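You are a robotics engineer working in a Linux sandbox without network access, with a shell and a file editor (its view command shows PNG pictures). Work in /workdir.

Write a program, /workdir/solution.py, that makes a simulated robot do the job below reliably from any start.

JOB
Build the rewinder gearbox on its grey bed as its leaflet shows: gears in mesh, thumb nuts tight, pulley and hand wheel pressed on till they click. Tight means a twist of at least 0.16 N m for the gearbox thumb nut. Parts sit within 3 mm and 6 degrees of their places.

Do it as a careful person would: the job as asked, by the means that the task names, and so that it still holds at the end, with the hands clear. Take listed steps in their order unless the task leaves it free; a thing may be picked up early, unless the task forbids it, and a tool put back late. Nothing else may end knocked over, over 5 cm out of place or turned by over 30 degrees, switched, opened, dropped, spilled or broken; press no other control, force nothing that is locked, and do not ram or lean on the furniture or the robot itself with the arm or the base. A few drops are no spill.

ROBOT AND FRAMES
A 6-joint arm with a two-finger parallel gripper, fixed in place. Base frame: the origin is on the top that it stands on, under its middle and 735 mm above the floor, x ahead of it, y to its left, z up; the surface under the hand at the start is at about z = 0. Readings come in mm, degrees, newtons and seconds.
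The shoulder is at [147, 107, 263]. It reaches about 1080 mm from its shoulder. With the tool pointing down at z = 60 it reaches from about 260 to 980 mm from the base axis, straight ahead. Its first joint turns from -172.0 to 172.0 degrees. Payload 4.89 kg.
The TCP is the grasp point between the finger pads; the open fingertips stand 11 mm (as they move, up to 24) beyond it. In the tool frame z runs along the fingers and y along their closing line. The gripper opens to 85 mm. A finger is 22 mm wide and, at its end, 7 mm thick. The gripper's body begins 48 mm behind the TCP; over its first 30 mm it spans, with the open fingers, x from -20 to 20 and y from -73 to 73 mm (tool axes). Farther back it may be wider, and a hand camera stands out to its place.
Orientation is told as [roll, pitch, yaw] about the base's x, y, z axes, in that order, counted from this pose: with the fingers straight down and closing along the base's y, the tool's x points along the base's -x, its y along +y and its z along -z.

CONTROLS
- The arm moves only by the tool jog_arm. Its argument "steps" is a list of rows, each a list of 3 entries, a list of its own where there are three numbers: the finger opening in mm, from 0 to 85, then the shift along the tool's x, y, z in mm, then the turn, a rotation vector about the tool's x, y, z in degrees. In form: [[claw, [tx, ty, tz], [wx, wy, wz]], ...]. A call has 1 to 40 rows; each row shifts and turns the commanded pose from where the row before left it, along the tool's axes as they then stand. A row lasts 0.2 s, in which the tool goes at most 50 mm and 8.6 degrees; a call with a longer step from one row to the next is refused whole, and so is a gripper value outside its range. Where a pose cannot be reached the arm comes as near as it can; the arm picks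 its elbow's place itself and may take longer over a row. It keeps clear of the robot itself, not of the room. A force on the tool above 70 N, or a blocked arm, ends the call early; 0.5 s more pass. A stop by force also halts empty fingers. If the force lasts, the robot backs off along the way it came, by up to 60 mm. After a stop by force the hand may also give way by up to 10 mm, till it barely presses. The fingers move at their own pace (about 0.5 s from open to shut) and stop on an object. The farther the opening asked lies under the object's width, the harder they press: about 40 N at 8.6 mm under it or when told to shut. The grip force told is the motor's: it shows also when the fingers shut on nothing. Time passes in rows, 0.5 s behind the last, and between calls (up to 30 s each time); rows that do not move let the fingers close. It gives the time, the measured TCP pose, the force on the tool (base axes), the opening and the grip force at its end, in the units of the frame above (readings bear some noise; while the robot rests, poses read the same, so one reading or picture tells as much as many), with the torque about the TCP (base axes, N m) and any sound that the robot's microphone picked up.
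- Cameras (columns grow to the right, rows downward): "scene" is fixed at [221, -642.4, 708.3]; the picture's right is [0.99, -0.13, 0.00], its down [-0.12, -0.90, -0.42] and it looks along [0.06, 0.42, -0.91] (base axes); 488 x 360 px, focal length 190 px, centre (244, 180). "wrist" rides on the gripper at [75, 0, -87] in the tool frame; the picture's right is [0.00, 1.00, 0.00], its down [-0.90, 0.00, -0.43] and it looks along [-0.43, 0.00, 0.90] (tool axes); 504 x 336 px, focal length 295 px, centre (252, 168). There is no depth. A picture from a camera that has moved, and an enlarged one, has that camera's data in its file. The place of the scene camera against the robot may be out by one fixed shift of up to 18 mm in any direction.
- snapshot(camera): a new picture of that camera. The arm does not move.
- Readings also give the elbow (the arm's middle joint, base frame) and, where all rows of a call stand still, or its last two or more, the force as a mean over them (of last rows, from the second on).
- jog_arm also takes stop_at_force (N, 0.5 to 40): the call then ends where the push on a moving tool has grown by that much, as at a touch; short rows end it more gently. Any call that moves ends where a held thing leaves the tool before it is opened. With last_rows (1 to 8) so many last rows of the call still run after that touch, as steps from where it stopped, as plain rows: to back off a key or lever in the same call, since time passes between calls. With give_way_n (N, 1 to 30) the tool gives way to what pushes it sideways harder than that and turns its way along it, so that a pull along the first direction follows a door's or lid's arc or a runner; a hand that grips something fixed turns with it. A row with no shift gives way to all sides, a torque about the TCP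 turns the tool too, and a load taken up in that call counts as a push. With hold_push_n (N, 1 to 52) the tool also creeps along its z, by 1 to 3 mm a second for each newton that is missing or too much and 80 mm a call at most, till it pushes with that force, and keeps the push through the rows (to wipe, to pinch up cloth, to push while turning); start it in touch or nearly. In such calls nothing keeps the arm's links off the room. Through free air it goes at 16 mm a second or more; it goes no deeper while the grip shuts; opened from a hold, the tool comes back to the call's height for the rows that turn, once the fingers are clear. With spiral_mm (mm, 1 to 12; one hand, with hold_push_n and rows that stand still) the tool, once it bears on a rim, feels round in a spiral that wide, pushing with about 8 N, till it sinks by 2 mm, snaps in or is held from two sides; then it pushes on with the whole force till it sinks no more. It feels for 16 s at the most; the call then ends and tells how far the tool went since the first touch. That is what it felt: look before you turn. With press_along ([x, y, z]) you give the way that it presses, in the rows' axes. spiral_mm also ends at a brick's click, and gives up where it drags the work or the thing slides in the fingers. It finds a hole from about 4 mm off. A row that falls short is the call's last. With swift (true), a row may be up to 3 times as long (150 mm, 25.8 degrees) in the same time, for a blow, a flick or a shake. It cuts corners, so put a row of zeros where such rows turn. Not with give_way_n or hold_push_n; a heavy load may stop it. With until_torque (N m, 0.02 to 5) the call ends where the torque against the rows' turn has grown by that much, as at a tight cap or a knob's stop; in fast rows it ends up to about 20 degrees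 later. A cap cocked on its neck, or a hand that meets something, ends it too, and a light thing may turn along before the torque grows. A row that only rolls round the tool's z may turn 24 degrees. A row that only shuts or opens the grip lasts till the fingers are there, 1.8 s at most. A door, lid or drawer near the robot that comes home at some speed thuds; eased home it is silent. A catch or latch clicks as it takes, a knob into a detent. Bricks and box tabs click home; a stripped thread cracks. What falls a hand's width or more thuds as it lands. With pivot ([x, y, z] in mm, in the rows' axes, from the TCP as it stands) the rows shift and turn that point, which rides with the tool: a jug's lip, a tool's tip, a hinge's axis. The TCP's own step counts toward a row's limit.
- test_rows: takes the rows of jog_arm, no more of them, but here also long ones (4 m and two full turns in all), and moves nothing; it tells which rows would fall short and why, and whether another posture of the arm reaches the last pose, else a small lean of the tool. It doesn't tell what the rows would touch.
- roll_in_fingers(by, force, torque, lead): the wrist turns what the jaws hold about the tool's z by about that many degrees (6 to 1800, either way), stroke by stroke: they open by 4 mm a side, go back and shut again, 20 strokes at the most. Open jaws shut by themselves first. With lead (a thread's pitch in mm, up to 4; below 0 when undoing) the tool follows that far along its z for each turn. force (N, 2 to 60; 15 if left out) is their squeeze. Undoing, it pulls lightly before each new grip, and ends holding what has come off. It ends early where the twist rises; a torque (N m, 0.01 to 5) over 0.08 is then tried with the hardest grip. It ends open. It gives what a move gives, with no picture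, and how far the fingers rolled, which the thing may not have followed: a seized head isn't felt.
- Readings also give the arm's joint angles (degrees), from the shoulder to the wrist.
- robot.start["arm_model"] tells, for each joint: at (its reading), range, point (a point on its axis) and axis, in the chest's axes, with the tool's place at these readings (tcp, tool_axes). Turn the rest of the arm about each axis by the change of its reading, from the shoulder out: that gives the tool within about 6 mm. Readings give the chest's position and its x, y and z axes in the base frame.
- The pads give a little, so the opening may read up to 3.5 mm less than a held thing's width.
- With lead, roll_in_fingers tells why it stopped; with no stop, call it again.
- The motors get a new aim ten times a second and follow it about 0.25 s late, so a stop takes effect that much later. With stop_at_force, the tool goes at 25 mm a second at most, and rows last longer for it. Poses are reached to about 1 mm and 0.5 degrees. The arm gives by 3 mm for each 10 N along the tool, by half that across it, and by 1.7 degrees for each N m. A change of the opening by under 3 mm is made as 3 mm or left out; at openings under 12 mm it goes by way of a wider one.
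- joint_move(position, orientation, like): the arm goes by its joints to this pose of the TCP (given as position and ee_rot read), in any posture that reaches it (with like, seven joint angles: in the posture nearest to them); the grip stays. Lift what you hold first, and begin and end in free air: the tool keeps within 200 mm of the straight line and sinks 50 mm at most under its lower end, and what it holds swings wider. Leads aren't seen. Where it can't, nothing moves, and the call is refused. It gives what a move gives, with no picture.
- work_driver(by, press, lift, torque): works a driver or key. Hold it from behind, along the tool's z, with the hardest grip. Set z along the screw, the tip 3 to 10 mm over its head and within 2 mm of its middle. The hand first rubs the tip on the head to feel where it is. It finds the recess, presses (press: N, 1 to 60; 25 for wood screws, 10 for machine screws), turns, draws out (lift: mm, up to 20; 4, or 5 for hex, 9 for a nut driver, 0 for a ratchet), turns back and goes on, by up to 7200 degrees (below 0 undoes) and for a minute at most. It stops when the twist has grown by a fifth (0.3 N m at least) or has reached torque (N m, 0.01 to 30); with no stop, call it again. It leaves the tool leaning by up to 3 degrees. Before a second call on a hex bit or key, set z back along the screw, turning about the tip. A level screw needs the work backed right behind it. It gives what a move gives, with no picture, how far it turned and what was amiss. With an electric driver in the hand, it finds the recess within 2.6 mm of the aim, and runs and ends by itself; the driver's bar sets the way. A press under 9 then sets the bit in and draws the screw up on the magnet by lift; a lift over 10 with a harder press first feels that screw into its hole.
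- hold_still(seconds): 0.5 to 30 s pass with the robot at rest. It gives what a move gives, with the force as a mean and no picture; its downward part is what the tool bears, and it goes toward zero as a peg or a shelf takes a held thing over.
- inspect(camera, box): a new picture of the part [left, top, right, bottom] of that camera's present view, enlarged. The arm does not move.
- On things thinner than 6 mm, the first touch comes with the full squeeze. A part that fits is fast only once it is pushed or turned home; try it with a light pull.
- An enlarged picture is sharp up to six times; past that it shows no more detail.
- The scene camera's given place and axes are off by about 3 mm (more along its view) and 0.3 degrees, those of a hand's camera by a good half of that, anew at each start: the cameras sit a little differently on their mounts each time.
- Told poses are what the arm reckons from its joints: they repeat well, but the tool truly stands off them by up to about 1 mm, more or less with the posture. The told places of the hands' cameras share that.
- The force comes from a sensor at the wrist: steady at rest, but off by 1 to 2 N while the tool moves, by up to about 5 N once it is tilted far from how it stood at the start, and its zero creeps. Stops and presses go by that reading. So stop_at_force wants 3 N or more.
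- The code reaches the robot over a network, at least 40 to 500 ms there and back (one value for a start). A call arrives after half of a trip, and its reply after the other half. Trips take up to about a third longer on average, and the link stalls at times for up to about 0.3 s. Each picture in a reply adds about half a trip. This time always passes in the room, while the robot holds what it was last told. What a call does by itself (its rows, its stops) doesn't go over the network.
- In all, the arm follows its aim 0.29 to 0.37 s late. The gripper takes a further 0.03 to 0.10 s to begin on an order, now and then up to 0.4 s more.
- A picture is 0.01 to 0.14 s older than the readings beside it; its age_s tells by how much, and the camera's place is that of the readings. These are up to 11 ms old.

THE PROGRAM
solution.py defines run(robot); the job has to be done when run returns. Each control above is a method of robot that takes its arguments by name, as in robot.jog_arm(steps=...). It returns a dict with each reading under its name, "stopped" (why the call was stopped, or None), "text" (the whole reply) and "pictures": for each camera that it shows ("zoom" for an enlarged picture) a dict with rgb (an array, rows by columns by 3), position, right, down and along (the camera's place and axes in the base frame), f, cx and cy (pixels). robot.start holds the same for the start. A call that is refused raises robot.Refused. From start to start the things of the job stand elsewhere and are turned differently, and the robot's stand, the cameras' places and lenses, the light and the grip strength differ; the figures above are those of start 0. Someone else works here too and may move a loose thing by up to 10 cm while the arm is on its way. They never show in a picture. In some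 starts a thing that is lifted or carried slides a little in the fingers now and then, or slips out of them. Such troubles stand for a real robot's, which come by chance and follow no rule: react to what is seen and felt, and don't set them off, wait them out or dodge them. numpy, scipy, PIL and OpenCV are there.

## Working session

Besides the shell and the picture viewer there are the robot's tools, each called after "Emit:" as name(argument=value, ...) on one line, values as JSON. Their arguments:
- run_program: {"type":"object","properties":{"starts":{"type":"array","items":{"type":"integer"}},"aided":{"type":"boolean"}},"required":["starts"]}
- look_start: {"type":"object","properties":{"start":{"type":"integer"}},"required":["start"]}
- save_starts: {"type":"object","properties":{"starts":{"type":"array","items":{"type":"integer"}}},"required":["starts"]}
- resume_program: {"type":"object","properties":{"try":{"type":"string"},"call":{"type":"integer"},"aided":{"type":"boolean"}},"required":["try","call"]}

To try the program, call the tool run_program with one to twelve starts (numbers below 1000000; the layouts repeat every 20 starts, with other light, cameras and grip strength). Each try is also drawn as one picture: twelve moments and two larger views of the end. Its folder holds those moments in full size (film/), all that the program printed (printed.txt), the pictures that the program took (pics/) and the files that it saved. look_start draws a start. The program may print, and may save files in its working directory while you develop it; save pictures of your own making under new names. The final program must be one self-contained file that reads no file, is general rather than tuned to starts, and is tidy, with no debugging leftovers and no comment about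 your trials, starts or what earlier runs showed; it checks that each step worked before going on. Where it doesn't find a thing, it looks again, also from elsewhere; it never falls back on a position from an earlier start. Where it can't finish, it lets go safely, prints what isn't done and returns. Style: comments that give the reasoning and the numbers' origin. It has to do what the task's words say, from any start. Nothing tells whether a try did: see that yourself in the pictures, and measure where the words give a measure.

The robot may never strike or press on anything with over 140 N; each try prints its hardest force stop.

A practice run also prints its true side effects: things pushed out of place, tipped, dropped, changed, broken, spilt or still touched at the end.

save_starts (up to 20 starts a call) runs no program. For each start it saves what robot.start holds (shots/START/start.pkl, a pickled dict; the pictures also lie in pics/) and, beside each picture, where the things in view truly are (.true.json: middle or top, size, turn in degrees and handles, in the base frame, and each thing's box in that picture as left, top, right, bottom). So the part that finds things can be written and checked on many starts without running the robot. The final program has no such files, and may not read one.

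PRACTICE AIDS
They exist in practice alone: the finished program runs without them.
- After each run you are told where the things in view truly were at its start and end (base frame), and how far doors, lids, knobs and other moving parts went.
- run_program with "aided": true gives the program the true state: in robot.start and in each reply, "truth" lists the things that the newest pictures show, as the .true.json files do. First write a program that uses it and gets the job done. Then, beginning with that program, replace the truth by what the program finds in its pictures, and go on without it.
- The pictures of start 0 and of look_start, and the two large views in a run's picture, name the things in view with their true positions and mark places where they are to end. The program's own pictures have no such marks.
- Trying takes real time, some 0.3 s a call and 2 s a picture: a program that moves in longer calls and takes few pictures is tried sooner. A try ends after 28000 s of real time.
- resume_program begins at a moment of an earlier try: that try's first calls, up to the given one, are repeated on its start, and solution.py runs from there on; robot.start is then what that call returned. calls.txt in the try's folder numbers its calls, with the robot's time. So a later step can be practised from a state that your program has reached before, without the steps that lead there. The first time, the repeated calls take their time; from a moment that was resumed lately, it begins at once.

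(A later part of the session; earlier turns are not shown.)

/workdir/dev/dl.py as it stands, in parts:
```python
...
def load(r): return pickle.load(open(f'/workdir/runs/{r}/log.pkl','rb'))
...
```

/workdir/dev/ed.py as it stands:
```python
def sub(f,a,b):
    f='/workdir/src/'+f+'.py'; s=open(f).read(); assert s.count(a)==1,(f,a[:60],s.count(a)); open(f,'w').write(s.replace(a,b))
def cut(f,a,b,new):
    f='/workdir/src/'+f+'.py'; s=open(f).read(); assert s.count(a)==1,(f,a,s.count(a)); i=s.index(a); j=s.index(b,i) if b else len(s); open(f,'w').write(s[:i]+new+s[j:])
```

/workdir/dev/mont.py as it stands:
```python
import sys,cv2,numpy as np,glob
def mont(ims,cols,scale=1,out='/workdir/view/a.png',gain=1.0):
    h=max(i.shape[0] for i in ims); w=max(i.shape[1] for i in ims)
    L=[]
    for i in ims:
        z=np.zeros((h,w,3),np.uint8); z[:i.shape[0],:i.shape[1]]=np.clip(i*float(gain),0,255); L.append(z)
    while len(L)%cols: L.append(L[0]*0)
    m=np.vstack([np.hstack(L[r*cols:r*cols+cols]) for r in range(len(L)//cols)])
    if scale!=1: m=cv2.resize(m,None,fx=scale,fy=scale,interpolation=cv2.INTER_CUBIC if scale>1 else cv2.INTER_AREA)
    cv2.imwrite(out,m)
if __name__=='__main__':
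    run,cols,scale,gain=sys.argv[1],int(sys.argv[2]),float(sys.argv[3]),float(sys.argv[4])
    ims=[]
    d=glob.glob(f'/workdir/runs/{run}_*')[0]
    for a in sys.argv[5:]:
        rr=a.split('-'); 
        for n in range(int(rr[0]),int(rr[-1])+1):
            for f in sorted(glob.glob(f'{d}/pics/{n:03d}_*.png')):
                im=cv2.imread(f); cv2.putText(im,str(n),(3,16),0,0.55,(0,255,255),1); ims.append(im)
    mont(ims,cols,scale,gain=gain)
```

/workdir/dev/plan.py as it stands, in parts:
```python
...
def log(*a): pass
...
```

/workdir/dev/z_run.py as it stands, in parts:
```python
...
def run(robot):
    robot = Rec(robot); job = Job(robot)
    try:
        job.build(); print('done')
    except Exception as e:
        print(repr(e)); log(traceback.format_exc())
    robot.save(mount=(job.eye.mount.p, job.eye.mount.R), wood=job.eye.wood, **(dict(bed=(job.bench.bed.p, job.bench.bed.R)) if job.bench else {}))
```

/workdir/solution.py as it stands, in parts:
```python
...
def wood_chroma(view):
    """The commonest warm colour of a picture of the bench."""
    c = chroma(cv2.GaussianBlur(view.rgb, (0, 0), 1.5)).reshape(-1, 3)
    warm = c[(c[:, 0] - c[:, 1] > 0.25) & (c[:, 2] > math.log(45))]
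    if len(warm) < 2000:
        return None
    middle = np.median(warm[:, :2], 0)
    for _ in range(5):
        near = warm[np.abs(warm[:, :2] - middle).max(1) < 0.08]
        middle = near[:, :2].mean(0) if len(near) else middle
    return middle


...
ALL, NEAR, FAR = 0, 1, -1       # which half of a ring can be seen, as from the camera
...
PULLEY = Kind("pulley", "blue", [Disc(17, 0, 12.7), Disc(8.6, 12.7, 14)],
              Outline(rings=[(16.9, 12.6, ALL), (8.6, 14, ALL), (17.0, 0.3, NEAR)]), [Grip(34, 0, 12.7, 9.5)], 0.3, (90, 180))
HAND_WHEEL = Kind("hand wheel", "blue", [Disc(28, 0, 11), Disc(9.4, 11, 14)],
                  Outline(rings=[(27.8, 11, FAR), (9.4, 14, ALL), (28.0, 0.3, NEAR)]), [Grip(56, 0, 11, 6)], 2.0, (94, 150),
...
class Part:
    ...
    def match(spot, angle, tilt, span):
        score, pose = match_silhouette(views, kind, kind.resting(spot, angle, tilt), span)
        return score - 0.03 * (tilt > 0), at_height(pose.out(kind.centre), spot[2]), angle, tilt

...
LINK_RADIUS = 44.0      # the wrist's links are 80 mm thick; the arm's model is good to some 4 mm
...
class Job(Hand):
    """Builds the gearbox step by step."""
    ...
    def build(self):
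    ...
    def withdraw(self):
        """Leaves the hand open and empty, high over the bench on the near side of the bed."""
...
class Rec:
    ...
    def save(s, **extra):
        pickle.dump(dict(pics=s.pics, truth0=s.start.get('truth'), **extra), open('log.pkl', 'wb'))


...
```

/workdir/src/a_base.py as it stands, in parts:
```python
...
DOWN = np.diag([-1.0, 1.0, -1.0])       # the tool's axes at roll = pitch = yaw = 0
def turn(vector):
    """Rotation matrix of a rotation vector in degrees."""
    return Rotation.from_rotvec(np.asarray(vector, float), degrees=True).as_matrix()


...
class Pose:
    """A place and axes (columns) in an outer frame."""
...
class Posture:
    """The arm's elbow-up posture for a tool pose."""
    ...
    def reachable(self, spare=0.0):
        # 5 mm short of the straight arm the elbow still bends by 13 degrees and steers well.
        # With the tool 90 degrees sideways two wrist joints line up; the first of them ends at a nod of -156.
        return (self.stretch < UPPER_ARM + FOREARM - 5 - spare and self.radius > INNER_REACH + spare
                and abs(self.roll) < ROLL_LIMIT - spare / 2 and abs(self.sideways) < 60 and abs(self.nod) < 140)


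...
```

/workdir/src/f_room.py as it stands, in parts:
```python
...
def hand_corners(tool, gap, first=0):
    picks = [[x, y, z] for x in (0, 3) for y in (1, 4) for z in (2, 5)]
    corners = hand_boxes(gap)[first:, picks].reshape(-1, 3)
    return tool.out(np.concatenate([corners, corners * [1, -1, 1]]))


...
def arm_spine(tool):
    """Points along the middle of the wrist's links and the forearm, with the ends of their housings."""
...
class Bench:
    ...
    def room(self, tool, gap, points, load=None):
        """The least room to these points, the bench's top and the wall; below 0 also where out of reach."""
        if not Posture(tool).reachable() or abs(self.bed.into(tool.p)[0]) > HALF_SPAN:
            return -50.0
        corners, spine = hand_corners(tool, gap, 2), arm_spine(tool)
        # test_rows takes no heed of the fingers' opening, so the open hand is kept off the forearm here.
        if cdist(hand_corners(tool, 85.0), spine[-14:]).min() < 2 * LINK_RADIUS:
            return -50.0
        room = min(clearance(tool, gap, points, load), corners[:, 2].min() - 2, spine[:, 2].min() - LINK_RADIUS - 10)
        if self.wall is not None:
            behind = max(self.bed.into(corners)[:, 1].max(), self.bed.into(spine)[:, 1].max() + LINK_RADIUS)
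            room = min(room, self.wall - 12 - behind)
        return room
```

```bash
cd /workdir; cat dev/build.py; cat dev/dl.py; ls runs | tail -30; grep -h "J=" runs/027*/dev.txt | tail -5 | cut -c1-260
```

```text
import glob,sys
src=''.join(open(f).read() for f in sorted(glob.glob('/workdir/src/[a-y]_*.py')))
for a in sys.argv[1:]:
    src+='\n\n'+open(f'/workdir/dev/{a}.py').read()
open('/workdir/solution.py','w').write(src)
compile(src,'solution.py','exec'); print(len(src.splitlines()),'lines')
import glob,pickle,sys,numpy as np,cv2
from mont import mont
np.set_printoptions(precision=2,suppress=True,linewidth=170)
src=''.join(open(f).read() for f in sorted(glob.glob('/workdir/src/[a-y]_*.py')))
exec(compile(src,'src','exec'),globals())
class FEye(Eye):
    def __init__(s): s.mount=MOUNT; s.lens=dict(f=294.8,cx=252.,cy=168.); s.wood=None
def mkview(eye,l):
    p=l['pic']; R=Rotation.from_matrix(np.stack([p['right'],p['down'],p['along']],1)).as_matrix()@MOUNT.R.T
    return View(eye,p,Pose(l['pos'],R),l['gap'])
def load(r): return pickle.load(open(f'/workdir/runs/{r}/log.pkl','rb'))
def bgr(v,g=1.0): return np.clip(v.rgb[...,::-1]*g,0,255).astype(np.uint8).copy()
def loadrec(r,pat='',lo=0,hi=99999):
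    import re
    d=pickle.load(open(glob.glob(f'/workdir/runs/{r}')[0]+'/log.pkl','rb'))
    eye=FEye()
    if 'mount' in d: eye.mount=Pose(*d['mount'])
    eye.wood=d.get('wood'); d['eye']=eye
    if 'bed' in d: d['bed']=Pose(*d['bed'])
    vs=[]
    for l in d['pics']:
        if l['cam']=='scene' or not re.search(pat,l['tag']) or not lo<=l['n']<=hi: continue
        l['pic']['rgb']=cv2.imdecode(l['pic']['rgb'],1); v=mkview(eye,l); v.tag=l['tag']; v.n=l['n']; v.truth=l['truth']; vs.append(v)
    eye.lens={k:d['pics'][0]['pic'][k] for k in ('f','cx','cy')}
    d['views']=vs
    return d
def draw(im,v,outline,pose,col=(0,255,255)):
    _,px,_=outline.edges(pose,v)
    for x,y in px:
        if 0<=x<504 and 0<=y<336: im[int(y),int(x)]=col
    return im
def surv(s): return loadrec(f'01[23]_start{s}')
def alltruth(d):
    T=[]
    for tr in [d['truth0']]+[l['truth'] for l in d['pics']]:
        for t in tr or []:
            if not any(k['name']==t['name'] and apart(k['centre'],t['centre'])<4 for k in T): T.append(t)
    return T
JOB=('gear','shaft','pillar','cover','nut','pulley','hand wheel')
def isjob(t): return any(k in t['name'] for k in JOB) and 'leaflet' not in t['name']

NAMES = {'steel shaft': SHAFT, 'short gear spacer': SPACERS[0], 'medium gear spacer': SPACERS[1], 'long gear spacer': SPACERS[2], 'extra long gear spacer': SPACERS[3],
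         'purple gear wheel': PURPLE, 'green gear wheel': GREEN, 'yellow gear wheel': YELLOW, 'orange gear wheel': ORANGE, 'cover pillar': PILLAR, 'gearbox cover': COVER,
         'gearbox thumb nut': NUT, 'belt pulley': PULLEY, 'hand wheel': HAND_WHEEL,'shaft rack':RACK}
import json
def fulltruth(s,d):
    T=alltruth(d)
    for f in glob.glob(f'/workdir/shots/{s}/**/*.true.json',recursive=True):
        j=json.load(open(f)); j=j if isinstance(j,list) else j.get('things',j)
        for t in j:
            if not any(k['name']==t['name'] and apart(k['centre'],t['centre'])<4 for k in T): T.append(t)
    return T
016_start5
017_start5
018_start5
019_start0
020_start15
021_start15
022_start0
022_start1
022_start2
022_start3
023_start10
023_start2
023_start4
023_start5
023_start6
023_start7
023_start8
023_start9
024_start10
024_start2
024_start3
024_start8
025_start11
025_start12
025_start13
025_start14
025_start17
025_start18
026_start13
027_start13
```

```bash
cd /workdir; cat > /tmp/nod.py <<'E'
import sys,re; sys.path.insert(0,'/workdir/dev')
from dl import *
rows=[]
for f in glob.glob('runs/02[67]*/dev.txt'):
    for l in open(f):
        m=re.search(r'p=(\[.*?\]) rot=(\[.*?\]).*J=(\[.*?\])',l)
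        if m:
            p,r,J=(np.array(eval(k),float) for k in m.groups())
            T=Pose(p,Rotation.from_euler('xyz',r,degrees=True).as_matrix()@DOWN); P=Posture(T)
            print(p,r,J,round(P.nod),round(P.sideways),round(P.roll),round(cdist(hand_corners(T,85.),arm_spine(T)[-14:]).min()))
E
python /tmp/nod.py | tail -20; cat dev/z_t.py; python - <<'E'
import pickle
d=pickle.load(open('/workdir/shots/0/start.pkl','rb'))
for j in d['arm_model']['joints'] if isinstance(d['arm_model'],dict) and 'joints' in d['arm_model'] else [d['arm_model']]: print(j)
E
```

```text
def run(robot):
    arm = Arm(robot); home = arm.aim
    def show(tag, r): print(tag, r['joint angles'], r['position'], r['ee_rot'], r['finger_gap'], (r['stopped'] or '')[:60])
    arm.claw = arm.gap
    show('long rows', arm.take(robot.jog_arm(steps=arm.rows(between(arm.aim, home.raised(90))) + arm.still(1))))
    for z in (70, 50, 30, 10, 0): r = arm.take(robot.jog_arm(steps=arm.rows([home.raised(z)]) + arm.still(1)))
    show('back', r)
    arm.claw = 85
    print(robot.test_rows(steps=arm.rows(between(arm.aim, home.raised(90))))['text'][:400])
    show('open', arm.take(robot.jog_arm(steps=arm.still(2))))
    show('open long rows', arm.take(robot.jog_arm(steps=arm.rows(between(arm.aim, home.raised(90))) + arm.still(1))))
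{'at': [-38.86, 14.7, 0.0, 97.5, 112.22, 89.9, -38.74], 'range': [[-170.0, 170.0], [-95.0, 112.0], [0.0, 0.0], [2.0, 164.0], [-66.0, 273.0], [-170.0, 170.0], [-175.0, 175.0]], 'point': [[60.0, 0.0, 0.0], [146.6, 107.5, 0.0], [146.6, 107.5, 0.0], [148.4, -62.2, 411.1], [431.0, -289.9, 263.0], [510.7, -191.0, 263.0], [588.7, -253.6, 163.0]], 'axis': [[0.0, 0.0, 1.0], [0.6274, 0.7787, 0.0], [0.0, 0.0, 0.0], [0.6274, 0.7787, 0.0], [-0.6274, -0.7787, 0.0], [-0.7787, 0.6274, -0.0003], [0.0014, 0.0012, -1.0]], 'slides': [False, False, False, False, False, False, False], 'tcp': [588.9, -253.5, 21.0], 'tool_axes': [[-1.0, 0.002, -0.0013], [0.002, 1.0, 0.0012], [0.0014, 0.0012, -1.0]]}
```

```bash
cd /workdir; cat runs/027*/printed.txt | cut -c1-250; grep -c "J=" runs/025*/dev.txt; cat > /tmp/nod.py <<'E'
import sys,re,pickle; sys.path.insert(0,'/workdir/dev')
from dl import *
d=pickle.load(open('/workdir/shots/0/start.pkl','rb')); M=d['arm_model']
def fk(J):
    T=Pose(np.array(M['tcp'])+[0,0,263],np.array(M['tool_axes']).T)
    for i in range(6,-1,-1):
        if i==2: continue
        R=turn(np.array(M['axis'][i])*(J[i]-M['at'][i])); c=np.array(M['point'][i])+[0,0,263]
        T=Pose(c+R@(T.p-c),R@T.R)
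    return T
rng=np.random.default_rng(0)
for _ in range(12):
    J=np.array([rng.uniform(-60,60),rng.uniform(0,40),0,rng.uniform(70,120),rng.uniform(20,200),rng.uniform(35,145),rng.uniform(-150,150)])
    T=fk(J); P=Posture(T)
    print(J.round(),round(P.swing),round(P.nod),round(P.sideways),round(P.roll),round(cdist(hand_corners(T,85.),arm_spine(T)[-14:]).min()), T.R[:,2].round(2))
E
python /tmp/nod.py
```

```text
long rows [4.0, 41.3, 0.0, 146.2, 219.1, 157.6, 56.3] [428.4, -64.1, 167.3] [-0.1, -71.0, -73.7] 25.6 
back [4.1, 60.9, 0.0, 140.2, 232.6, 157.6, 56.4] [429.3, -63.9, 77.4] [-0.1, -71.1, -73.7] 25.6 
every row is in reach
open [1.9, 65.3, 0.0, 136.6, 240.1, 154.3, 49.7] [446.2, -71.3, 56.1] [2.2, -70.0, -73.9] 54.8 stopped in row 1: the force on the tool passed its limit at 
open long rows [-0.8, 67.8, 0.0, 136.9, 257.4, 145.4, 34.9] [459.1, -70.6, 63.7] [7.7, -69.7, -70.2] 56.5 stopped in row 2: the force on the tool passed its limit at 
runs/025_start11/dev.txt:0
runs/025_start12/dev.txt:0
runs/025_start13/dev.txt:0
runs/025_start14/dev.txt:0
runs/025_start17/dev.txt:0
runs/025_start18/dev.txt:0
[ 16.  11.   0.  72.  23. 124. 124.] 16 -67 -34 124 99 [-0.52 -0.74 -0.41]
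[  13.   29.    0.   97.  188.  125. -149.] 13 98 -35 -149 104 [ 0.83 -0.4  -0.39]
[ 43.   1.   0. 106.  52. 130.  12.] 43 -38 -40 12 74 [-0.03 -0.9  -0.43]
[-24.  17.   0.  71.  42. 109.  44.] -24 -48 -19 44 126 [-0.75 -0.02 -0.66]
[ 14.  15.   0. 120. 197. 110.  45.] 14 107 -20 45 131 [ 0.88 -0.14 -0.45]
[ 23.  16.   0.  77. 150.  93. -57.] 23 60 -3 -57 153 [ 0.8   0.28 -0.54]
[ -2.  36.   0. 117.  84.  98. -53.] -2 -6 -8 -53 146 [-0.92 -0.11 -0.37]
[ 11.  14.   0.  90. 180.  60.  37.] 11 90 30 37 204 [ 0.73  0.66 -0.19]
[ -50.   33.    0.  109.   63.  131. -132.] -50 -27 -41 -132 93 [-0.98  0.14 -0.14]
[ -20.    6.    0.   93.  163.   60. -134.] -20 73 30 -134 203 [ 0.91  0.2  -0.37]
[-11.   8.   0.  75. 124.  68.  52.] -11 34 22 52 190 [ 0.68  0.25 -0.69]
[-36.  38.   0.  88.  39. 104. 128.] -36 -51 -14 128 142 [-0.93  0.37 -0.05]
```

```bash
cd /workdir; cat > /tmp/e.py <<'E'
import sys; sys.path.insert(0,'/workdir/dev')
from ed import *
sub('a_base',"""        # With the tool 90 degrees sideways two wrist joints line up; the first of them ends at a nod of -156.
""","""        # With the tool 90 degrees sideways two wrist joints line up; the first of them nods from -156 to 183.
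""")
sub('f_room',"min() < 2 * LINK_RADIUS:","min() < LINK_RADIUS + 30:")
sub('d_parts',"(17.0, 0.3, NEAR)]), \n","(17.0, 0.3, NEAR)]),\n")
open('/workdir/src/j_run.py','w').write('''

def run(robot):
    job = Job(robot)
    try:
        job.build()
    except (Trouble, Unfinished, robot.Refused) as trouble:
        print(f"Stopped: {trouble}.")
        print("Not done: " + ", ".join(step.kind.name for step in job.todo) + ".")
    else:
        print("The gearbox is built.")
    try:
        job.withdraw()
    except (Trouble, robot.Refused) as trouble:
        print(f"The hand could not draw back all the way: {trouble}.")
''')
E
python /tmp/e.py
cat > dev/final.py <<'E'
"""builds the final solution.py: sources without the dev lines"""
import glob,re
src=''.join(open(f).read() for f in sorted(glob.glob('/workdir/src/[a-y]_*.py')))
out=[l for l in src.splitlines(True) if not re.match(r"\s*(log\(|self\.robot\.tag = |self\.robot\.note\()",l)]
s=''.join(out); compile(s,'solution.py','exec'); assert 'truth' not in s and 'log(' not in s.replace('np.log(','').replace('math.log(','')
open('/workdir/solution.py','w').write(s); print(len(out),'lines')
E
python dev/final.py; (timeout 560 python dev/plan.py 0 1 2 3 4 5 6 7 8 9 > /tmp/p1.txt 2>&1 &  timeout 560 python dev/plan.py 10 11 12 13 14 15 16 17 18 19 > /tmp/p2.txt 2>&1; wait); cat /tmp/p1.txt /tmp/p2.txt
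```

```text
2020 lines
0: n=21 | extra l r180 l40 c30 w15 ->l40 t0 | thumb n r892 l-13 c8 w25 n14 ->l-13 t0 t21
1: n=21 | extra l r292 l11 c30 w15 ->l11 t0 | thumb n r916 l-5 c16 w25 ->l-5 t0 | hand wh r1020 l33 c11 w56 ->l33 t0 t33
2: n=21 | purple  r915 l-5 c30 w14 ->l-5 t0 | yellow  r915 l7 c10 w51 ->l7 t0 | orange  r213 l31 c30 w14 ->l31 t0 | thumb n r919 l-5 c30 w25 ->l-5 t0 t42
3: n=21 | orange  r264 l18 c30 w14 ->l18 t0 | pillar r915 l0 c30 w18 n12 ->l0 t0 | hand wh r919 l0 c14 w56 n13 ->l0 t0 t14
4: n=21 | extra l r284 l13 c30 w15 ->l13 t0 | purple  r943 l-12 c30 w14 ->l-12 t0 | yellow  r950 l-15 c11 w51 ->l-15 t0 | orange  r213 l32 c30 w14 ->l32 t0 | hand wh r922 l-6 c30 w56 ->l-6 t0 t59
5: n=21 | orange  r241 l25 c30 w14 ->l25 t0 | thumb n r925 l-7 c10 w25 ->l-7 t0 | pulley r979 l-22 c13 w34 ->l-22 t0 | hand wh r919 l0 c30 w56 n13 ->l0 t0 t34
6: n=20 | yellow  r971 l-19 c16 w51 ->l-19 t0 | pulley r986 l-25 c30 w34 ->l-25 t0 t27
7: n=21 | orange  r223 l28 c30 w14 ->l28 t0 | thumb n r531 l0 c2 w25 ->l0 t0 | pulley r962 l-17 c30 w34 ->l-17 t0 t22
8: n=21 | short s r216 l29 c13 w15 ->l29 t0 | long sp r268 l16 c30 w15 ->l16 t0 t19
9: n=23 | short s r709 l0 c1 w15 ->l0 t0 | long sp r886 l-5 c10 w15 ->l-5 t0 | pillar r565 l-2 c10 w18 ->l-2 t0 | pulley r200 l40 c10 w34 ->l40 t0 | hand wh r248 l-21 c30 w56 ->l-21 t0 t48
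10: n=20 t2
11: n=20 | short s r277 l14 c30 w15 ->l14 t0 | pillar r950 l-13 c11 w18 ->l-13 t0 | pillar r919 l0 c30 w18 n12 ->l0 t0 | hand wh r918 l0 c30 w56 n13 ->l0 t0 t19
12: n=21 | purple  r920 l-6 c30 w14 ->l-6 t0 | orange  r268 l18 c30 w14 ->l18 t0 | pillar r939 l-10 c30 w18 ->l-10 t0 | thumb n r969 l-19 c30 w25 ->l-19 t0 t40
13: n=20 | pulley r943 l-12 c30 w34 ->l-12 t0 t12
14: n=21 | purple  r980 l-22 c30 w14 ->l-22 t0 | orange  r187 l38 c30 w14 ->l38 t0 | pillar r945 l-12 c30 w18 ->l-12 t0 t32
15: n=23 | medium  r948 l-13 c29 w15 ->l-13 t0 | extra l r891 l54 c-1 w15 n13 ->l54 t0 t46
16: n=23 | orange  r966 l-18 c30 w14 ->l-18 t0 | cover r631 l0 c1 w32 ->l0 t0 t12
17: n=20 | extra l r286 l12 c30 w15 ->l12 t0 | pillar r915 l0 c30 w18 n12 ->l0 t0 | pulley r971 l-20 c30 w34 ->l-20 t0 t23
18: n=21 | green g r282 l14 c30 w51 ->l14 t0 | yellow  r969 l-19 c25 w51 ->l-19 t0 | pulley r985 l-24 c30 w34 ->l-24 t0 t38
19: n=22 | short s r251 l21 c30 w15 ->l21 t0 | pulley r916 l0 c13 w34 n12 ->l0 t0 t12
```

```bash
cd /workdir; cat > dev/z_run.py.tmp <<'E'
E
rm dev/z_run.py.tmp; python - <<'E'
s=open('/workdir/dev/z_run.py').read()
s=s.replace("""    robot.save(""","""    try: job.withdraw()
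    except Exception as e:
        print(repr(e)); log(traceback.format_exc())
    robot.save(""")
open('/workdir/dev/z_run.py','w').write(s)
E
python dev/build.py rec z_run; cp -r src dev/src_v3
```

```text
2100 lines
```

Emit:
run_program(starts=[1,4,5,9,11,12,13,15,16,18,19], aided=true)

```text
start 1: the program ran to its end; ended at 1230 s after 671 calls; force stops 0; side effects: none; picture: runs/028_start1/film.png
truly, at the start (base frame, mm): steel shaft middle [478.0, -23.0, 40.0], turned -50.0 degrees; purple gear wheel middle [418.0, -376.0, 31.0], turned -115.0 degrees; steel shaft middle [500.0, -49.0, 40.0], turned -50.0 degrees; medium gear spacer middle [293.0, -189.0, 9.0], turned 115.0 degrees; green gear wheel middle [535.0, 50.0, 10.0], turned 109.0 degrees; steel shaft middle [522.0, -75.0, 40.0], turned -50.0 degrees; long gear spacer middle [767.0, -252.0, 14.0], turned 54.0 degrees; yellow gear wheel middle [745.0, -419.0, 10.0], turned 9.0 degrees; steel shaft middle [544.0, -101.0, 40.0], turned -50.0 degrees; extra long gear spacer middle [329.0, -86.0, 19.0], turned -147.0 degrees; orange gear wheel middle [461.0, -170.0, 16.0], turned 158.0 degrees; cover pillar middle [846.0, -382.0, 25.0], turned -138.0 degrees; cover pillar middle [811.0, -307.0, 25.0], turned 143.0 degrees; gearbox cover middle [490.0, -299.0, 4.0], turned 135.0 degrees; gearbox thumb nut middle [610.0, -414.0, 7.0], turned 174.0 degrees; belt pulley middle [671.0, -193.0, 7.0], turned 98.0 degrees
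truly, at the end (base frame, mm): purple gear wheel middle [591.0, -231.0, 61.0], turned -80.0 degrees; steel shaft middle [641.0, -281.0, 42.0], turned -75.0 degrees; green gear wheel middle [616.0, -256.0, 50.0], turned 77.0 degrees; steel shaft middle [616.0, -256.0, 42.0], turned -61.0 degrees; yellow gear wheel middle [641.0, -281.0, 60.0], turned -15.0 degrees; orange gear wheel middle [667.0, -307.0, 76.0], turned 164.0 degrees; cover pillar middle [700.0, -339.0, 47.0], turned -143.0 degrees; cover pillar middle [558.0, -197.0, 47.0], turned 149.0 degrees; gearbox cover middle [629.0, -269.0, 75.0], turned 135.0 degrees; gearbox thumb nut middle [700.0, -339.0, 86.0], turned -171.0 degrees; gearbox thumb nut middle [558.0, -198.0, 86.0], turned -170.0 degrees; belt pulley middle [591.0, -231.0, 88.0], turned -33.0 degrees; hand wheel middle [667.0, -307.0, 100.0], turned 173.0 degrees; shaft rack middle [511.0, -62.0, 10.0], turned -50.0 degrees; gearbox leaflet middle [822.0, -107.0, 133.0], turned -42.0 degrees
done

start 4: the program ran to its end; ended at 1336 s after 679 calls; force stops 0; side effects: none; picture: runs/028_start4/film.png
truly, at the start (base frame, mm): steel shaft middle [467.0, -139.0, 40.0], turned -30.0 degrees; short gear spacer middle [397.0, -296.0, 4.0], turned 121.0 degrees; purple gear wheel middle [819.0, -575.0, 31.0], turned 110.0 degrees; steel shaft middle [496.0, -156.0, 40.0], turned -30.0 degrees; medium gear spacer middle [445.0, -364.0, 9.0], turned 32.0 degrees; green gear wheel middle [326.0, -363.0, 10.0], turned 74.0 degrees; steel shaft middle [526.0, -173.0, 40.0], turned -30.0 degrees; long gear spacer middle [421.0, -175.0, 14.0], turned -73.0 degrees; yellow gear wheel middle [918.0, -399.0, 10.0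], turned -114.0 degrees; steel shaft middle [555.0, -190.0, 40.0], turned -30.0 degrees; extra long gear spacer middle [237.0, -210.0, 19.0], turned -24.0 degrees; orange gear wheel middle [186.0, -168.0, 16.0], turned 123.0 degrees; cover pillar middle [704.0, -565.0, 25.0], turned 11.0 degrees; cover pillar middle [544.0, -498.0, 25.0], turned 138.0 degrees; gearbox cover middle [429.0, -536.0, 4.0], turned -8.0 degrees; gearbox thumb nut middle [608.0, -707.0, 7.0], turned 94.0 degrees
truly, at the end (base frame, mm): purple gear wheel middle [520.0, -301.0, 61.0], turned -155.0 degrees; steel shaft middle [571.0, -352.0, 42.0], turned -34.0 degrees; green gear wheel middle [546.0, -326.0, 50.0], turned 101.0 degrees; steel shaft middle [546.0, -326.0, 42.0], turned -35.0 degrees; yellow gear wheel middle [571.0, -352.0, 60.0], turned -72.0 degrees; orange gear wheel middle [596.0, -378.0, 76.0], turned -122.0 degrees; cover pillar middle [488.0, -268.0, 47.0], turned 19.0 degrees; cover pillar middle [629.0, -410.0, 47.0], turned 146.0 degrees; gearbox cover middle [559.0, -339.0, 75.0], turned -45.0 degrees; gearbox thumb nut middle [629.0, -410.0, 86.0], turned 119.0 degrees; gearbox thumb nut middle [488.0, -268.0, 86.0], turned -91.0 degrees; belt pulley middle [520.0, -301.0, 88.0], turned -124.0 degrees; hand wheel middle [596.0, -378.0, 100.0], turned 160.0 degrees; shaft rack middle [511.0, -164.0, 10.0], turned -30.0 degrees; gearbox leaflet middle [705.0, -140.0, 133.0], turned -46.0 degrees
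done

start 5: the program ran to its end; ended at 1236 s after 645 calls; force stops 0; side effects: none; picture: runs/028_start5/film.png
truly, at the start (base frame, mm): purple gear wheel middle [510.0, -517.0, 31.0], turned -162.0 degrees; green gear wheel middle [311.0, -219.0, 10.0], turned -60.0 degrees; long gear spacer middle [340.0, -133.0, 14.0], turned -26.0 degrees; yellow gear wheel middle [678.0, -551.0, 10.0], turned 117.0 degrees; extra long gear spacer middle [394.0, -267.0, 19.0], turned -45.0 degrees; orange gear wheel middle [267.0, -120.0, 16.0], turned 31.0 degrees; cover pillar middle [640.0, -498.0, 25.0], turned -40.0 degrees; cover pillar middle [524.0, -241.0, 25.0], turned 66.0 degrees; gearbox cover middle [297.0, -461.0, 4.0], turned -26.0 degrees; gearbox thumb nut middle [700.0, -454.0, 7.0], turned 53.0 degrees; gearbox thumb nut middle [879.0, -448.0, 7.0], turned -88.0 degrees; belt pulley middle [838.0, -594.0, 7.0], turned 106.0 degrees; hand wheel middle [746.0, -612.0, 19.0], turned 2.0 degrees; gearbox leaflet middle [711.0, -184.0, 133.0], turned -45.0 degrees
truly, at the end (base frame, mm): purple gear wheel middle [520.0, -301.0, 61.0], turned -145.0 degrees; steel shaft middle [571.0, -352.0, 42.0], turned -27.0 degrees; green gear wheel middle [545.0, -326.0, 50.0], turned -39.0 degrees; steel shaft middle [545.0, -326.0, 42.0], turned -35.0 degrees; yellow gear wheel middle [571.0, -352.0, 60.0], turned 130.0 degrees; orange gear wheel middle [597.0, -378.0, 76.0], turned 152.0 degrees; cover pillar middle [629.0, -410.0, 47.0], turned -39.0 degrees; cover pillar middle [487.0, -269.0, 47.0], turned 130.0 degrees; gearbox cover middle [558.0, -339.0, 75.0], turned -45.0 degrees; gearbox thumb nut middle [487.0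, -268.0, 86.0], turned 95.0 degrees; gearbox thumb nut middle [629.0, -410.0, 86.0], turned -23.0 degrees; belt pulley middle [520.0, -301.0, 88.0], turned -160.0 degrees; hand wheel middle [597.0, -378.0, 100.0], turned 10.0 degrees; gearbox leaflet middle [711.0, -184.0, 133.0], turned -45.0 degrees; shaft rack middle [457.0, -157.0, 10.0], turned -33.0 degrees
done

start 9: the program ran to its end; ended at 5123 s after 2971 calls; force stops 0; side effects: none; picture: runs/028_start9/film.png
truly, at the start (base frame, mm): short gear spacer middle [676.0, -351.0, 4.0], turned -166.0 degrees; purple gear wheel middle [271.0, -292.0, 31.0], turned -29.0 degrees; medium gear spacer middle [834.0, -115.0, 9.0], turned -34.0 degrees; green gear wheel middle [676.0, -61.0, 10.0], turned 55.0 degrees; steel shaft middle [806.0, -363.0, 40.0], turned 176.0 degrees; long gear spacer middle [822.0, -460.0, 14.0], turned -32.0 degrees; yellow gear wheel middle [415.0, -380.0, 10.0], turned -120.0 degrees; steel shaft middle [772.0, -361.0, 40.0], turned 176.0 degrees; orange gear wheel middle [790.0, -237.0, 16.0], turned -5.0 degrees; cover pillar middle [627.0, -403.0, 25.0], turned 118.0 degrees; cover pillar middle [294.0, -518.0, 25.0], turned 105.0 degrees; gearbox cover middle [397.0, -28.0, 4.0], turned 152.0 degrees; gearbox thumb nut middle [544.0, -400.0, 7.0], turned -56.0 degrees; belt pulley middle [198.0, -139.0, 7.0], turned 131.0 degrees; hand wheel middle [175.0, -216.0, 19.0], turned -64.0 degrees; gearbox leaflet middle [547.0, -544.0, 133.0], turned 180.0 degrees
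truly, at the end (base frame, mm): purple gear wheel middle [619.0, -305.0, 61.0], turned 5.0 degrees; steel shaft middle [583.0, -305.0, 42.0], turned -169.0 degrees; green gear wheel middle [583.0, -305.0, 50.0], turned 70.0 degrees; steel shaft middle [547.0, -305.0, 42.0], turned -178.0 degrees; yellow gear wheel middle [548.0, -305.0, 60.0], turned -77.0 degrees; orange gear wheel middle [511.0, -305.0, 76.0], turned 7.0 degrees; cover pillar middle [465.0, -305.0, 47.0], turned 119.0 degrees; cover pillar middle [665.0, -305.0, 47.0], turned -178.0 degrees; gearbox cover middle [566.0, -305.0, 75.0], turned -180.0 degrees; gearbox thumb nut middle [665.0, -305.0, 86.0], turned -46.0 degrees; belt pulley middle [198.0, -139.0, 7.0], turned 131.0 degrees; hand wheel middle [175.0, -216.0, 19.0], turned -64.0 degrees; gearbox leaflet middle [547.0, -544.0, 133.0], turned 180.0 degrees; shaft rack middle [823.0, -364.0, 10.0], turned 176.0 degrees
Trouble('no thumb nut could be found and picked up')

start 11: the program ran to its end; ended at 1443 s after 704 calls; force stops 0; side effects: none; picture: runs/028_start11/film.png
truly, at the start (base frame, mm): steel shaft middle [504.0, 19.0, 40.0], turned -67.0 degrees; short gear spacer middle [315.0, -117.0, 4.0], turned -157.0 degrees; purple gear wheel middle [847.0, -347.0, 31.0], turned -25.0 degrees; steel shaft middle [517.0, -12.0, 40.0], turned -67.0 degrees; medium gear spacer middle [485.0, -103.0, 9.0], turned -34.0 degrees; green gear wheel middle [638.0, -325.0, 10.0], turned -36.0 degrees; steel shaft middle [530.0, -44.0, 40.0], turned -67.0 degrees; yellow gear wheel middle [776.0, -434.0, 10.0], turned -56.0 degrees; steel shaft middle [543.0, -75.0, 40.0], turned -67.0 degrees; extra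 long gear spacer middle [493.0, -219.0, 19.0], turned -54.0 degrees; orange gear wheel middle [284.0, -258.0, 16.0], turned 52.0 degrees; cover pillar middle [874.0, -424.0, 25.0], turned -49.0 degrees; gearbox cover middle [427.0, -281.0, 4.0], turned 137.0 degrees; gearbox thumb nut middle [559.0, -296.0, 7.0], turned -151.0 degrees; gearbox thumb nut middle [541.0, -413.0, 7.0], turned -97.0 degrees; belt pulley middle [608.0, -403.0, 7.0], turned -33.0 degrees
truly, at the end (base frame, mm): purple gear wheel middle [626.0, -195.0, 61.0], turned -17.0 degrees; steel shaft middle [677.0, -246.0, 42.0], turned -71.0 degrees; green gear wheel middle [652.0, -220.0, 50.0], turned -29.0 degrees; steel shaft middle [651.0, -220.0, 42.0], turned -63.0 degrees; yellow gear wheel middle [677.0, -246.0, 60.0], turned -40.0 degrees; orange gear wheel middle [703.0, -271.0, 76.0], turned 104.0 degrees; cover pillar middle [594.0, -162.0, 47.0], turned -9.0 degrees; cover pillar middle [735.0, -304.0, 47.0], turned -56.0 degrees; gearbox cover middle [665.0, -233.0, 75.0], turned 135.0 degrees; gearbox thumb nut middle [594.0, -162.0, 86.0], turned -145.0 degrees; gearbox thumb nut middle [735.0, -304.0, 86.0], turned -77.0 degrees; belt pulley middle [626.0, -195.0, 88.0], turned -36.0 degrees; hand wheel middle [703.0, -271.0, 100.0], turned 70.0 degrees; shaft rack middle [523.0, -28.0, 10.0], turned -67.0 degrees; gearbox leaflet middle [831.0, -44.0, 133.0], turned -49.0 degrees
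done

start 12: the program ran to its end; ended at 1197 s after 685 calls; force stops 0; side effects: none; picture: runs/028_start12/film.png
truly, at the start (base frame, mm): steel shaft middle [404.0, -81.0, 40.0], turned -47.0 degrees; short gear spacer middle [227.0, -272.0, 4.0], turned 17.0 degrees; purple gear wheel middle [848.0, -487.0, 31.0], turned 109.0 degrees; steel shaft middle [428.0, -106.0, 40.0], turned -47.0 degrees; medium gear spacer middle [426.0, -314.0, 9.0], turned 83.0 degrees; green gear wheel middle [351.0, -384.0, 10.0], turned -129.0 degrees; steel shaft middle [451.0, -131.0, 40.0], turned -47.0 degrees; long gear spacer middle [518.0, -206.0, 14.0], turned -36.0 degrees; yellow gear wheel middle [682.0, -497.0, 10.0], turned -58.0 degrees; steel shaft middle [474.0, -155.0, 40.0], turned -47.0 degrees; extra long gear spacer middle [413.0, -227.0, 19.0], turned 34.0 degrees; orange gear wheel middle [288.0, -140.0, 16.0], turned -177.0 degrees; cover pillar middle [715.0, -681.0, 25.0], turned 167.0 degrees; cover pillar middle [616.0, -300.0, 25.0], turned 40.0 degrees; gearbox cover middle [413.0, -472.0, 4.0], turned 69.0 degrees; gearbox thumb nut middle [780.0, -650.0, 7.0], turned 39.0 degrees
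truly, at the end (base frame, mm): purple gear wheel middle [521.0, -301.0, 61.0], turned -154.0 degrees; steel shaft middle [571.0, -352.0, 42.0], turned -56.0 degrees; green gear wheel middle [546.0, -327.0, 50.0], turned -110.0 degrees; steel shaft middle [546.0, -327.0, 42.0], turned -57.0 degrees; yellow gear wheel middle [572.0, -352.0, 60.0], turned -85.0 degrees; orange gear wheel middle [597.0, -377.0, 76.0], turned -54.0 degrees; cover pillar middle [488.0, -269.0, 47.0], turned -87.0 degrees; cover pillar middle [630.0, -410.0, 47.0], turned 84.0 degrees; gearbox cover middle [559.0, -340.0, 75.0], turned 135.0 degrees; gearbox thumb nut middle [488.0, -269.0, 86.0], turned 151.0 degrees; gearbox thumb nut middle [629.0, -410.0, 86.0], turned 159.0 degrees; belt pulley middle [521.0, -301.0, 88.0], turned -34.0 degrees; hand wheel middle [597.0, -377.0, 100.0], turned 35.0 degrees; gearbox leaflet middle [711.0, -153.0, 133.0], turned -43.0 degrees; shaft rack middle [439.0, -118.0, 10.0], turned -47.0 degrees
done

start 13: the program ran to its end; ended at 1676 s after 833 calls; force stops 0; side effects: none; picture: runs/028_start13/film.png
truly, at the start (base frame, mm): short gear spacer middle [732.0, -203.0, 4.0], turned -80.0 degrees; purple gear wheel middle [835.0, -360.0, 31.0], turned -8.0 degrees; medium gear spacer middle [619.0, -77.0, 9.0], turned 116.0 degrees; green gear wheel middle [386.0, 90.0, 10.0], turned 14.0 degrees; yellow gear wheel middle [631.0, -398.0, 10.0], turned -175.0 degrees; steel shaft middle [599.0, -19.0, 40.0], turned -43.0 degrees; extra long gear spacer middle [527.0, -133.0, 19.0], turned 48.0 degrees; orange gear wheel middle [694.0, -133.0, 16.0], turned -31.0 degrees; cover pillar middle [611.0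, -304.0, 25.0], turned -80.0 degrees; cover pillar middle [722.0, -446.0, 25.0], turned -58.0 degrees; gearbox cover middle [408.0, -224.0, 4.0], turned 173.0 degrees; gearbox thumb nut middle [474.0, -344.0, 7.0], turned 50.0 degrees; gearbox thumb nut middle [536.0, -432.0, 7.0], turned -115.0 degrees; belt pulley middle [882.0, -453.0, 7.0], turned -113.0 degrees; hand wheel middle [700.0, -520.0, 19.0], turned 78.0 degrees
truly, at the end (base frame, mm): purple gear wheel middle [627.0, -195.0, 61.0], turned 3.0 degrees; steel shaft middle [677.0, -246.0, 42.0], turned -51.0 degrees; green gear wheel middle [652.0, -220.0, 50.0], turned -23.0 degrees; steel shaft middle [652.0, -221.0, 42.0], turned -60.0 degrees; yellow gear wheel middle [677.0, -246.0, 60.0], turned -148.0 degrees; orange gear wheel middle [703.0, -272.0, 76.0], turned -40.0 degrees; cover pillar middle [594.0, -163.0, 47.0], turned -70.0 degrees; cover pillar middle [736.0, -304.0, 47.0], turned -46.0 degrees; gearbox cover middle [664.0, -234.0, 75.0], turned 135.0 degrees; gearbox thumb nut middle [594.0, -163.0, 86.0], turned 60.0 degrees; gearbox thumb nut middle [735.0, -304.0, 86.0], turned -58.0 degrees; belt pulley middle [627.0, -195.0, 88.0], turned -28.0 degrees; hand wheel middle [703.0, -272.0, 100.0], turned 96.0 degrees; gearbox leaflet middle [834.0, -60.0, 133.0], turned -46.0 degrees; shaft rack middle [562.0, 16.0, 10.0], turned -43.0 degrees
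done

start 15: the program ran to its end; ended at 4162 s after 3114 calls; force stops 0; side effects: ts plug3a was pushed out of place; ts motor lead3 was pushed out of place; picture: runs/028_start15/film.png
truly, at the start (base frame, mm): steel shaft middle [857.0, -411.0, 40.0], turned 177.0 degrees; short gear spacer middle [587.0, -243.0, 4.0], turned 108.0 degrees; purple gear wheel middle [303.0, -249.0, 31.0], turned 169.0 degrees; steel shaft middle [823.0, -409.0, 40.0], turned 177.0 degrees; green gear wheel middle [899.0, -302.0, 10.0], turned -81.0 degrees; steel shaft middle [789.0, -407.0, 40.0], turned 177.0 degrees; long gear spacer middle [422.0, -136.0, 14.0], turned 7.0 degrees; yellow gear wheel middle [441.0, -51.0, 10.0], turned 78.0 degrees; steel shaft middle [755.0, -406.0, 40.0], turned 177.0 degrees; orange gear wheel middle [795.0, -333.0, 16.0], turned -29.0 degrees; cover pillar middle [494.0, -368.0, 25.0], turned -92.0 degrees; cover pillar middle [163.0, -303.0, 25.0], turned 109.0 degrees; gearbox cover middle [841.0, -96.0, 4.0], turned 159.0 degrees; gearbox thumb nut middle [526.0, -106.0, 7.0], turned 162.0 degrees; gearbox thumb nut middle [384.0, -290.0, 7.0], turned -115.0 degrees; belt pulley middle [338.0, -354.0, 7.0], turned -76.0 degrees
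truly, at the end (base frame, mm): steel shaft middle [619.0, -305.0, 42.0], turned 167.0 degrees; short gear spacer middle [619.0, -305.0, 26.0], turned 147.0 degrees; purple gear wheel middle [303.0, -249.0, 31.0], turned 169.0 degrees; steel shaft middle [583.0, -305.0, 42.0], turned -176.0 degrees; medium gear spacer middle [583.0, -305.0, 31.0], turned 167.0 degrees; green gear wheel middle [899.0, -302.0, 10.0], turned -81.0 degrees; steel shaft middle [547.0, -305.0, 42.0], turned -177.0 degrees; long gear spacer middle [547.0, -305.0, 36.0], turned 37.0 degrees; yellow gear wheel middle [441.0, -51.0, 10.0], turned 78.0 degrees; steel shaft middle [511.0, -305.0, 42.0], turned -178.0 degrees; orange gear wheel middle [795.0, -333.0, 16.0], turned -29.0 degrees; cover pillar middle [494.0, -368.0, 25.0], turned -92.0 degrees; cover pillar middle [245.0, -346.0, 25.0], turned 49.0 degrees; gearbox cover middle [841.0, -96.0, 4.0], turned 159.0 degrees; gearbox thumb nut middle [526.0, -106.0, 7.0], turned 162.0 degrees; gearbox thumb nut middle [384.0, -290.0, 7.0], turned -115.0 degrees
Trouble('no extra long spacer could be found and picked up')

start 16: the program ran to its end; ended at 1080 s after 652 calls; force stops 0; side effects: none; picture: runs/028_start16/film.png
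truly, at the start (base frame, mm): short gear spacer middle [552.0, -175.0, 4.0], turned 173.0 degrees; purple gear wheel middle [233.0, -348.0, 31.0], turned 169.0 degrees; medium gear spacer middle [918.0, -59.0, 9.0], turned -172.0 degrees; green gear wheel middle [654.0, -398.0, 10.0], turned -1.0 degrees; steel shaft middle [786.0, -336.0, 40.0], turned -161.0 degrees; long gear spacer middle [503.0, -182.0, 14.0], turned -174.0 degrees; yellow gear wheel middle [460.0, -391.0, 10.0], turned -47.0 degrees; steel shaft middle [754.0, -347.0, 40.0], turned -161.0 degrees; extra long gear spacer middle [686.0, -167.0, 19.0], turned 87.0 degrees; orange gear wheel middle [964.0, -331.0, 16.0], turned -119.0 degrees; cover pillar middle [454.0, -210.0, 25.0], turned 44.0 degrees; cover pillar middle [590.0, -401.0, 25.0], turned 168.0 degrees; gearbox cover middle [646.0, -229.0, 4.0], turned 174.0 degrees; gearbox thumb nut middle [408.0, -131.0, 7.0], turned -161.0 degrees; gearbox thumb nut middle [290.0, -421.0, 7.0], turned -12.0 degrees; belt pulley middle [299.0, -182.0, 7.0], turned 179.0 degrees
truly, at the end (base frame, mm): purple gear wheel middle [619.0, -305.0, 61.0], turned -147.0 degrees; steel shaft middle [583.0, -305.0, 42.0], turned -169.0 degrees; green gear wheel middle [584.0, -305.0, 50.0], turned 26.0 degrees; steel shaft middle [547.0, -305.0, 42.0], turned -171.0 degrees; yellow gear wheel middle [548.0, -305.0, 60.0], turned -12.0 degrees; orange gear wheel middle [512.0, -305.0, 76.0], turned -8.0 degrees; cover pillar middle [465.0, -305.0, 47.0], turned 91.0 degrees; cover pillar middle [665.0, -305.0, 47.0], turned -175.0 degrees; gearbox cover middle [566.0, -305.0, 75.0], turned 0.0 degrees; gearbox thumb nut middle [465.0, -305.0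, 86.0], turned -103.0 degrees; gearbox thumb nut middle [665.0, -305.0, 86.0], turned 75.0 degrees; belt pulley middle [619.0, -305.0, 88.0], turned -119.0 degrees; hand wheel middle [512.0, -305.0, 100.0], turned 109.0 degrees; shaft rack middle [803.0, -331.0, 10.0], turned -161.0 degrees; gearbox leaflet middle [569.0, -550.0, 133.0], turned -179.0 degrees
done

start 18: the program ran to its end; ended at 1179 s after 631 calls; force stops 0; side effects: none; picture: runs/028_start18/film.png
truly, at the start (base frame, mm): steel shaft middle [443.0, -108.0, 40.0], turned -44.0 degrees; purple gear wheel middle [636.0, -277.0, 31.0], turned 111.0 degrees; medium gear spacer middle [329.0, -322.0, 9.0], turned -101.0 degrees; green gear wheel middle [342.0, -40.0, 10.0], turned -152.0 degrees; long gear spacer middle [542.0, -512.0, 14.0], turned -110.0 degrees; yellow gear wheel middle [800.0, -621.0, 10.0], turned 110.0 degrees; steel shaft middle [516.0, -179.0, 40.0], turned -44.0 degrees; extra long gear spacer middle [550.0, -207.0, 19.0], turned 37.0 degrees; orange gear wheel middle [499.0, -423.0, 16.0], turned 100.0 degrees; cover pillar middle [774.0, -420.0, 25.0], turned 105.0 degrees; cover pillar middle [512.0, -606.0, 25.0], turned -167.0 degrees; gearbox cover middle [351.0, -415.0, 4.0], turned 59.0 degrees; gearbox thumb nut middle [416.0, -549.0, 7.0], turned -120.0 degrees; gearbox thumb nut middle [473.0, -507.0, 7.0], turned 64.0 degrees; belt pulley middle [664.0, -776.0, 7.0], turned 134.0 degrees; hand wheel middle [642.0, -566.0, 19.0], turned 141.0 degrees
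truly, at the end (base frame, mm): purple gear wheel middle [520.0, -301.0, 61.0], turned 96.0 degrees; steel shaft middle [571.0, -352.0, 42.0], turned -55.0 degrees; green gear wheel middle [545.0, -326.0, 50.0], turned -159.0 degrees; steel shaft middle [546.0, -326.0, 42.0], turned -49.0 degrees; yellow gear wheel middle [571.0, -352.0, 60.0], turned -153.0 degrees; orange gear wheel middle [596.0, -378.0, 76.0], turned 113.0 degrees; cover pillar middle [629.0, -410.0, 47.0], turned -152.0 degrees; gearbox cover middle [559.0, -339.0, 75.0], turned 135.0 degrees; gearbox thumb nut middle [629.0, -410.0, 86.0], turned -90.0 degrees; belt pulley middle [520.0, -301.0, 88.0], turned -118.0 degrees; hand wheel middle [596.0, -378.0, 100.0], turned 153.0 degrees; shaft rack middle [480.0, -144.0, 10.0], turned -44.0 degrees; gearbox leaflet middle [745.0, -168.0, 133.0], turned -46.0 degrees
done

start 19: the program ran to its end; ended at 1018 s after 609 calls; force stops 0; side effects: none; picture: runs/028_start19/film.png
truly, at the start (base frame, mm): purple gear wheel middle [856.0, 220.0, 31.0], turned 51.0 degrees; medium gear spacer middle [416.0, 289.0, 9.0], turned -17.0 degrees; green gear wheel middle [493.0, -39.0, 10.0], turned 7.0 degrees; steel shaft middle [309.0, 188.0, 40.0], turned -26.0 degrees; long gear spacer middle [533.0, 281.0, 14.0], turned -1.0 degrees; yellow gear wheel middle [942.0, 221.0, 10.0], turned -96.0 degrees; steel shaft middle [340.0, 173.0, 40.0], turned -26.0 degrees; extra long gear spacer middle [688.0, 48.0, 19.0], turned -4.0 degrees; orange gear wheel middle [256.0, 411.0, 16.0], turned 65.0 degrees; cover pillar middle [529.0, 26.0, 25.0], turned -169.0 degrees; cover pillar middle [627.0, 157.0, 25.0],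 turned -67.0 degrees; gearbox cover middle [529.0, 89.0, 4.0], turned 9.0 degrees; gearbox thumb nut middle [697.0, -45.0, 7.0], turned -106.0 degrees; gearbox thumb nut middle [528.0, 153.0, 7.0], turned 11.0 degrees; hand wheel middle [869.0, 37.0, 19.0], turned -149.0 degrees; gearbox leaflet middle [585.0, 451.0, 133.0], turned 0.0 degrees
truly, at the end (base frame, mm): purple gear wheel middle [532.0, 205.0, 61.0], turned 64.0 degrees; steel shaft middle [603.0, 205.0, 42.0], turned -36.0 degrees; green gear wheel middle [567.0, 204.0, 50.0], turned 27.0 degrees; steel shaft middle [567.0, 205.0, 42.0], turned -25.0 degrees; yellow gear wheel middle [603.0, 205.0, 60.0], turned -101.0 degrees; orange gear wheel middle [639.0, 205.0, 76.0], turned 34.0 degrees; cover pillar middle [485.0, 205.0, 47.0], turned -145.0 degrees; cover pillar middle [685.0, 205.0, 47.0], turned -142.0 degrees; gearbox cover middle [585.0, 205.0, 75.0], turned 0.0 degrees; gearbox thumb nut middle [685.0, 205.0, 86.0], turned -83.0 degrees; belt pulley middle [532.0, 205.0, 88.0], turned -102.0 degrees; hand wheel middle [639.0, 205.0, 100.0], turned -143.0 degrees; gearbox leaflet middle [585.0, 451.0, 133.0], turned 0.0 degrees; shaft rack middle [293.0, 195.0, 10.0], turned -25.0 degrees
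done
```

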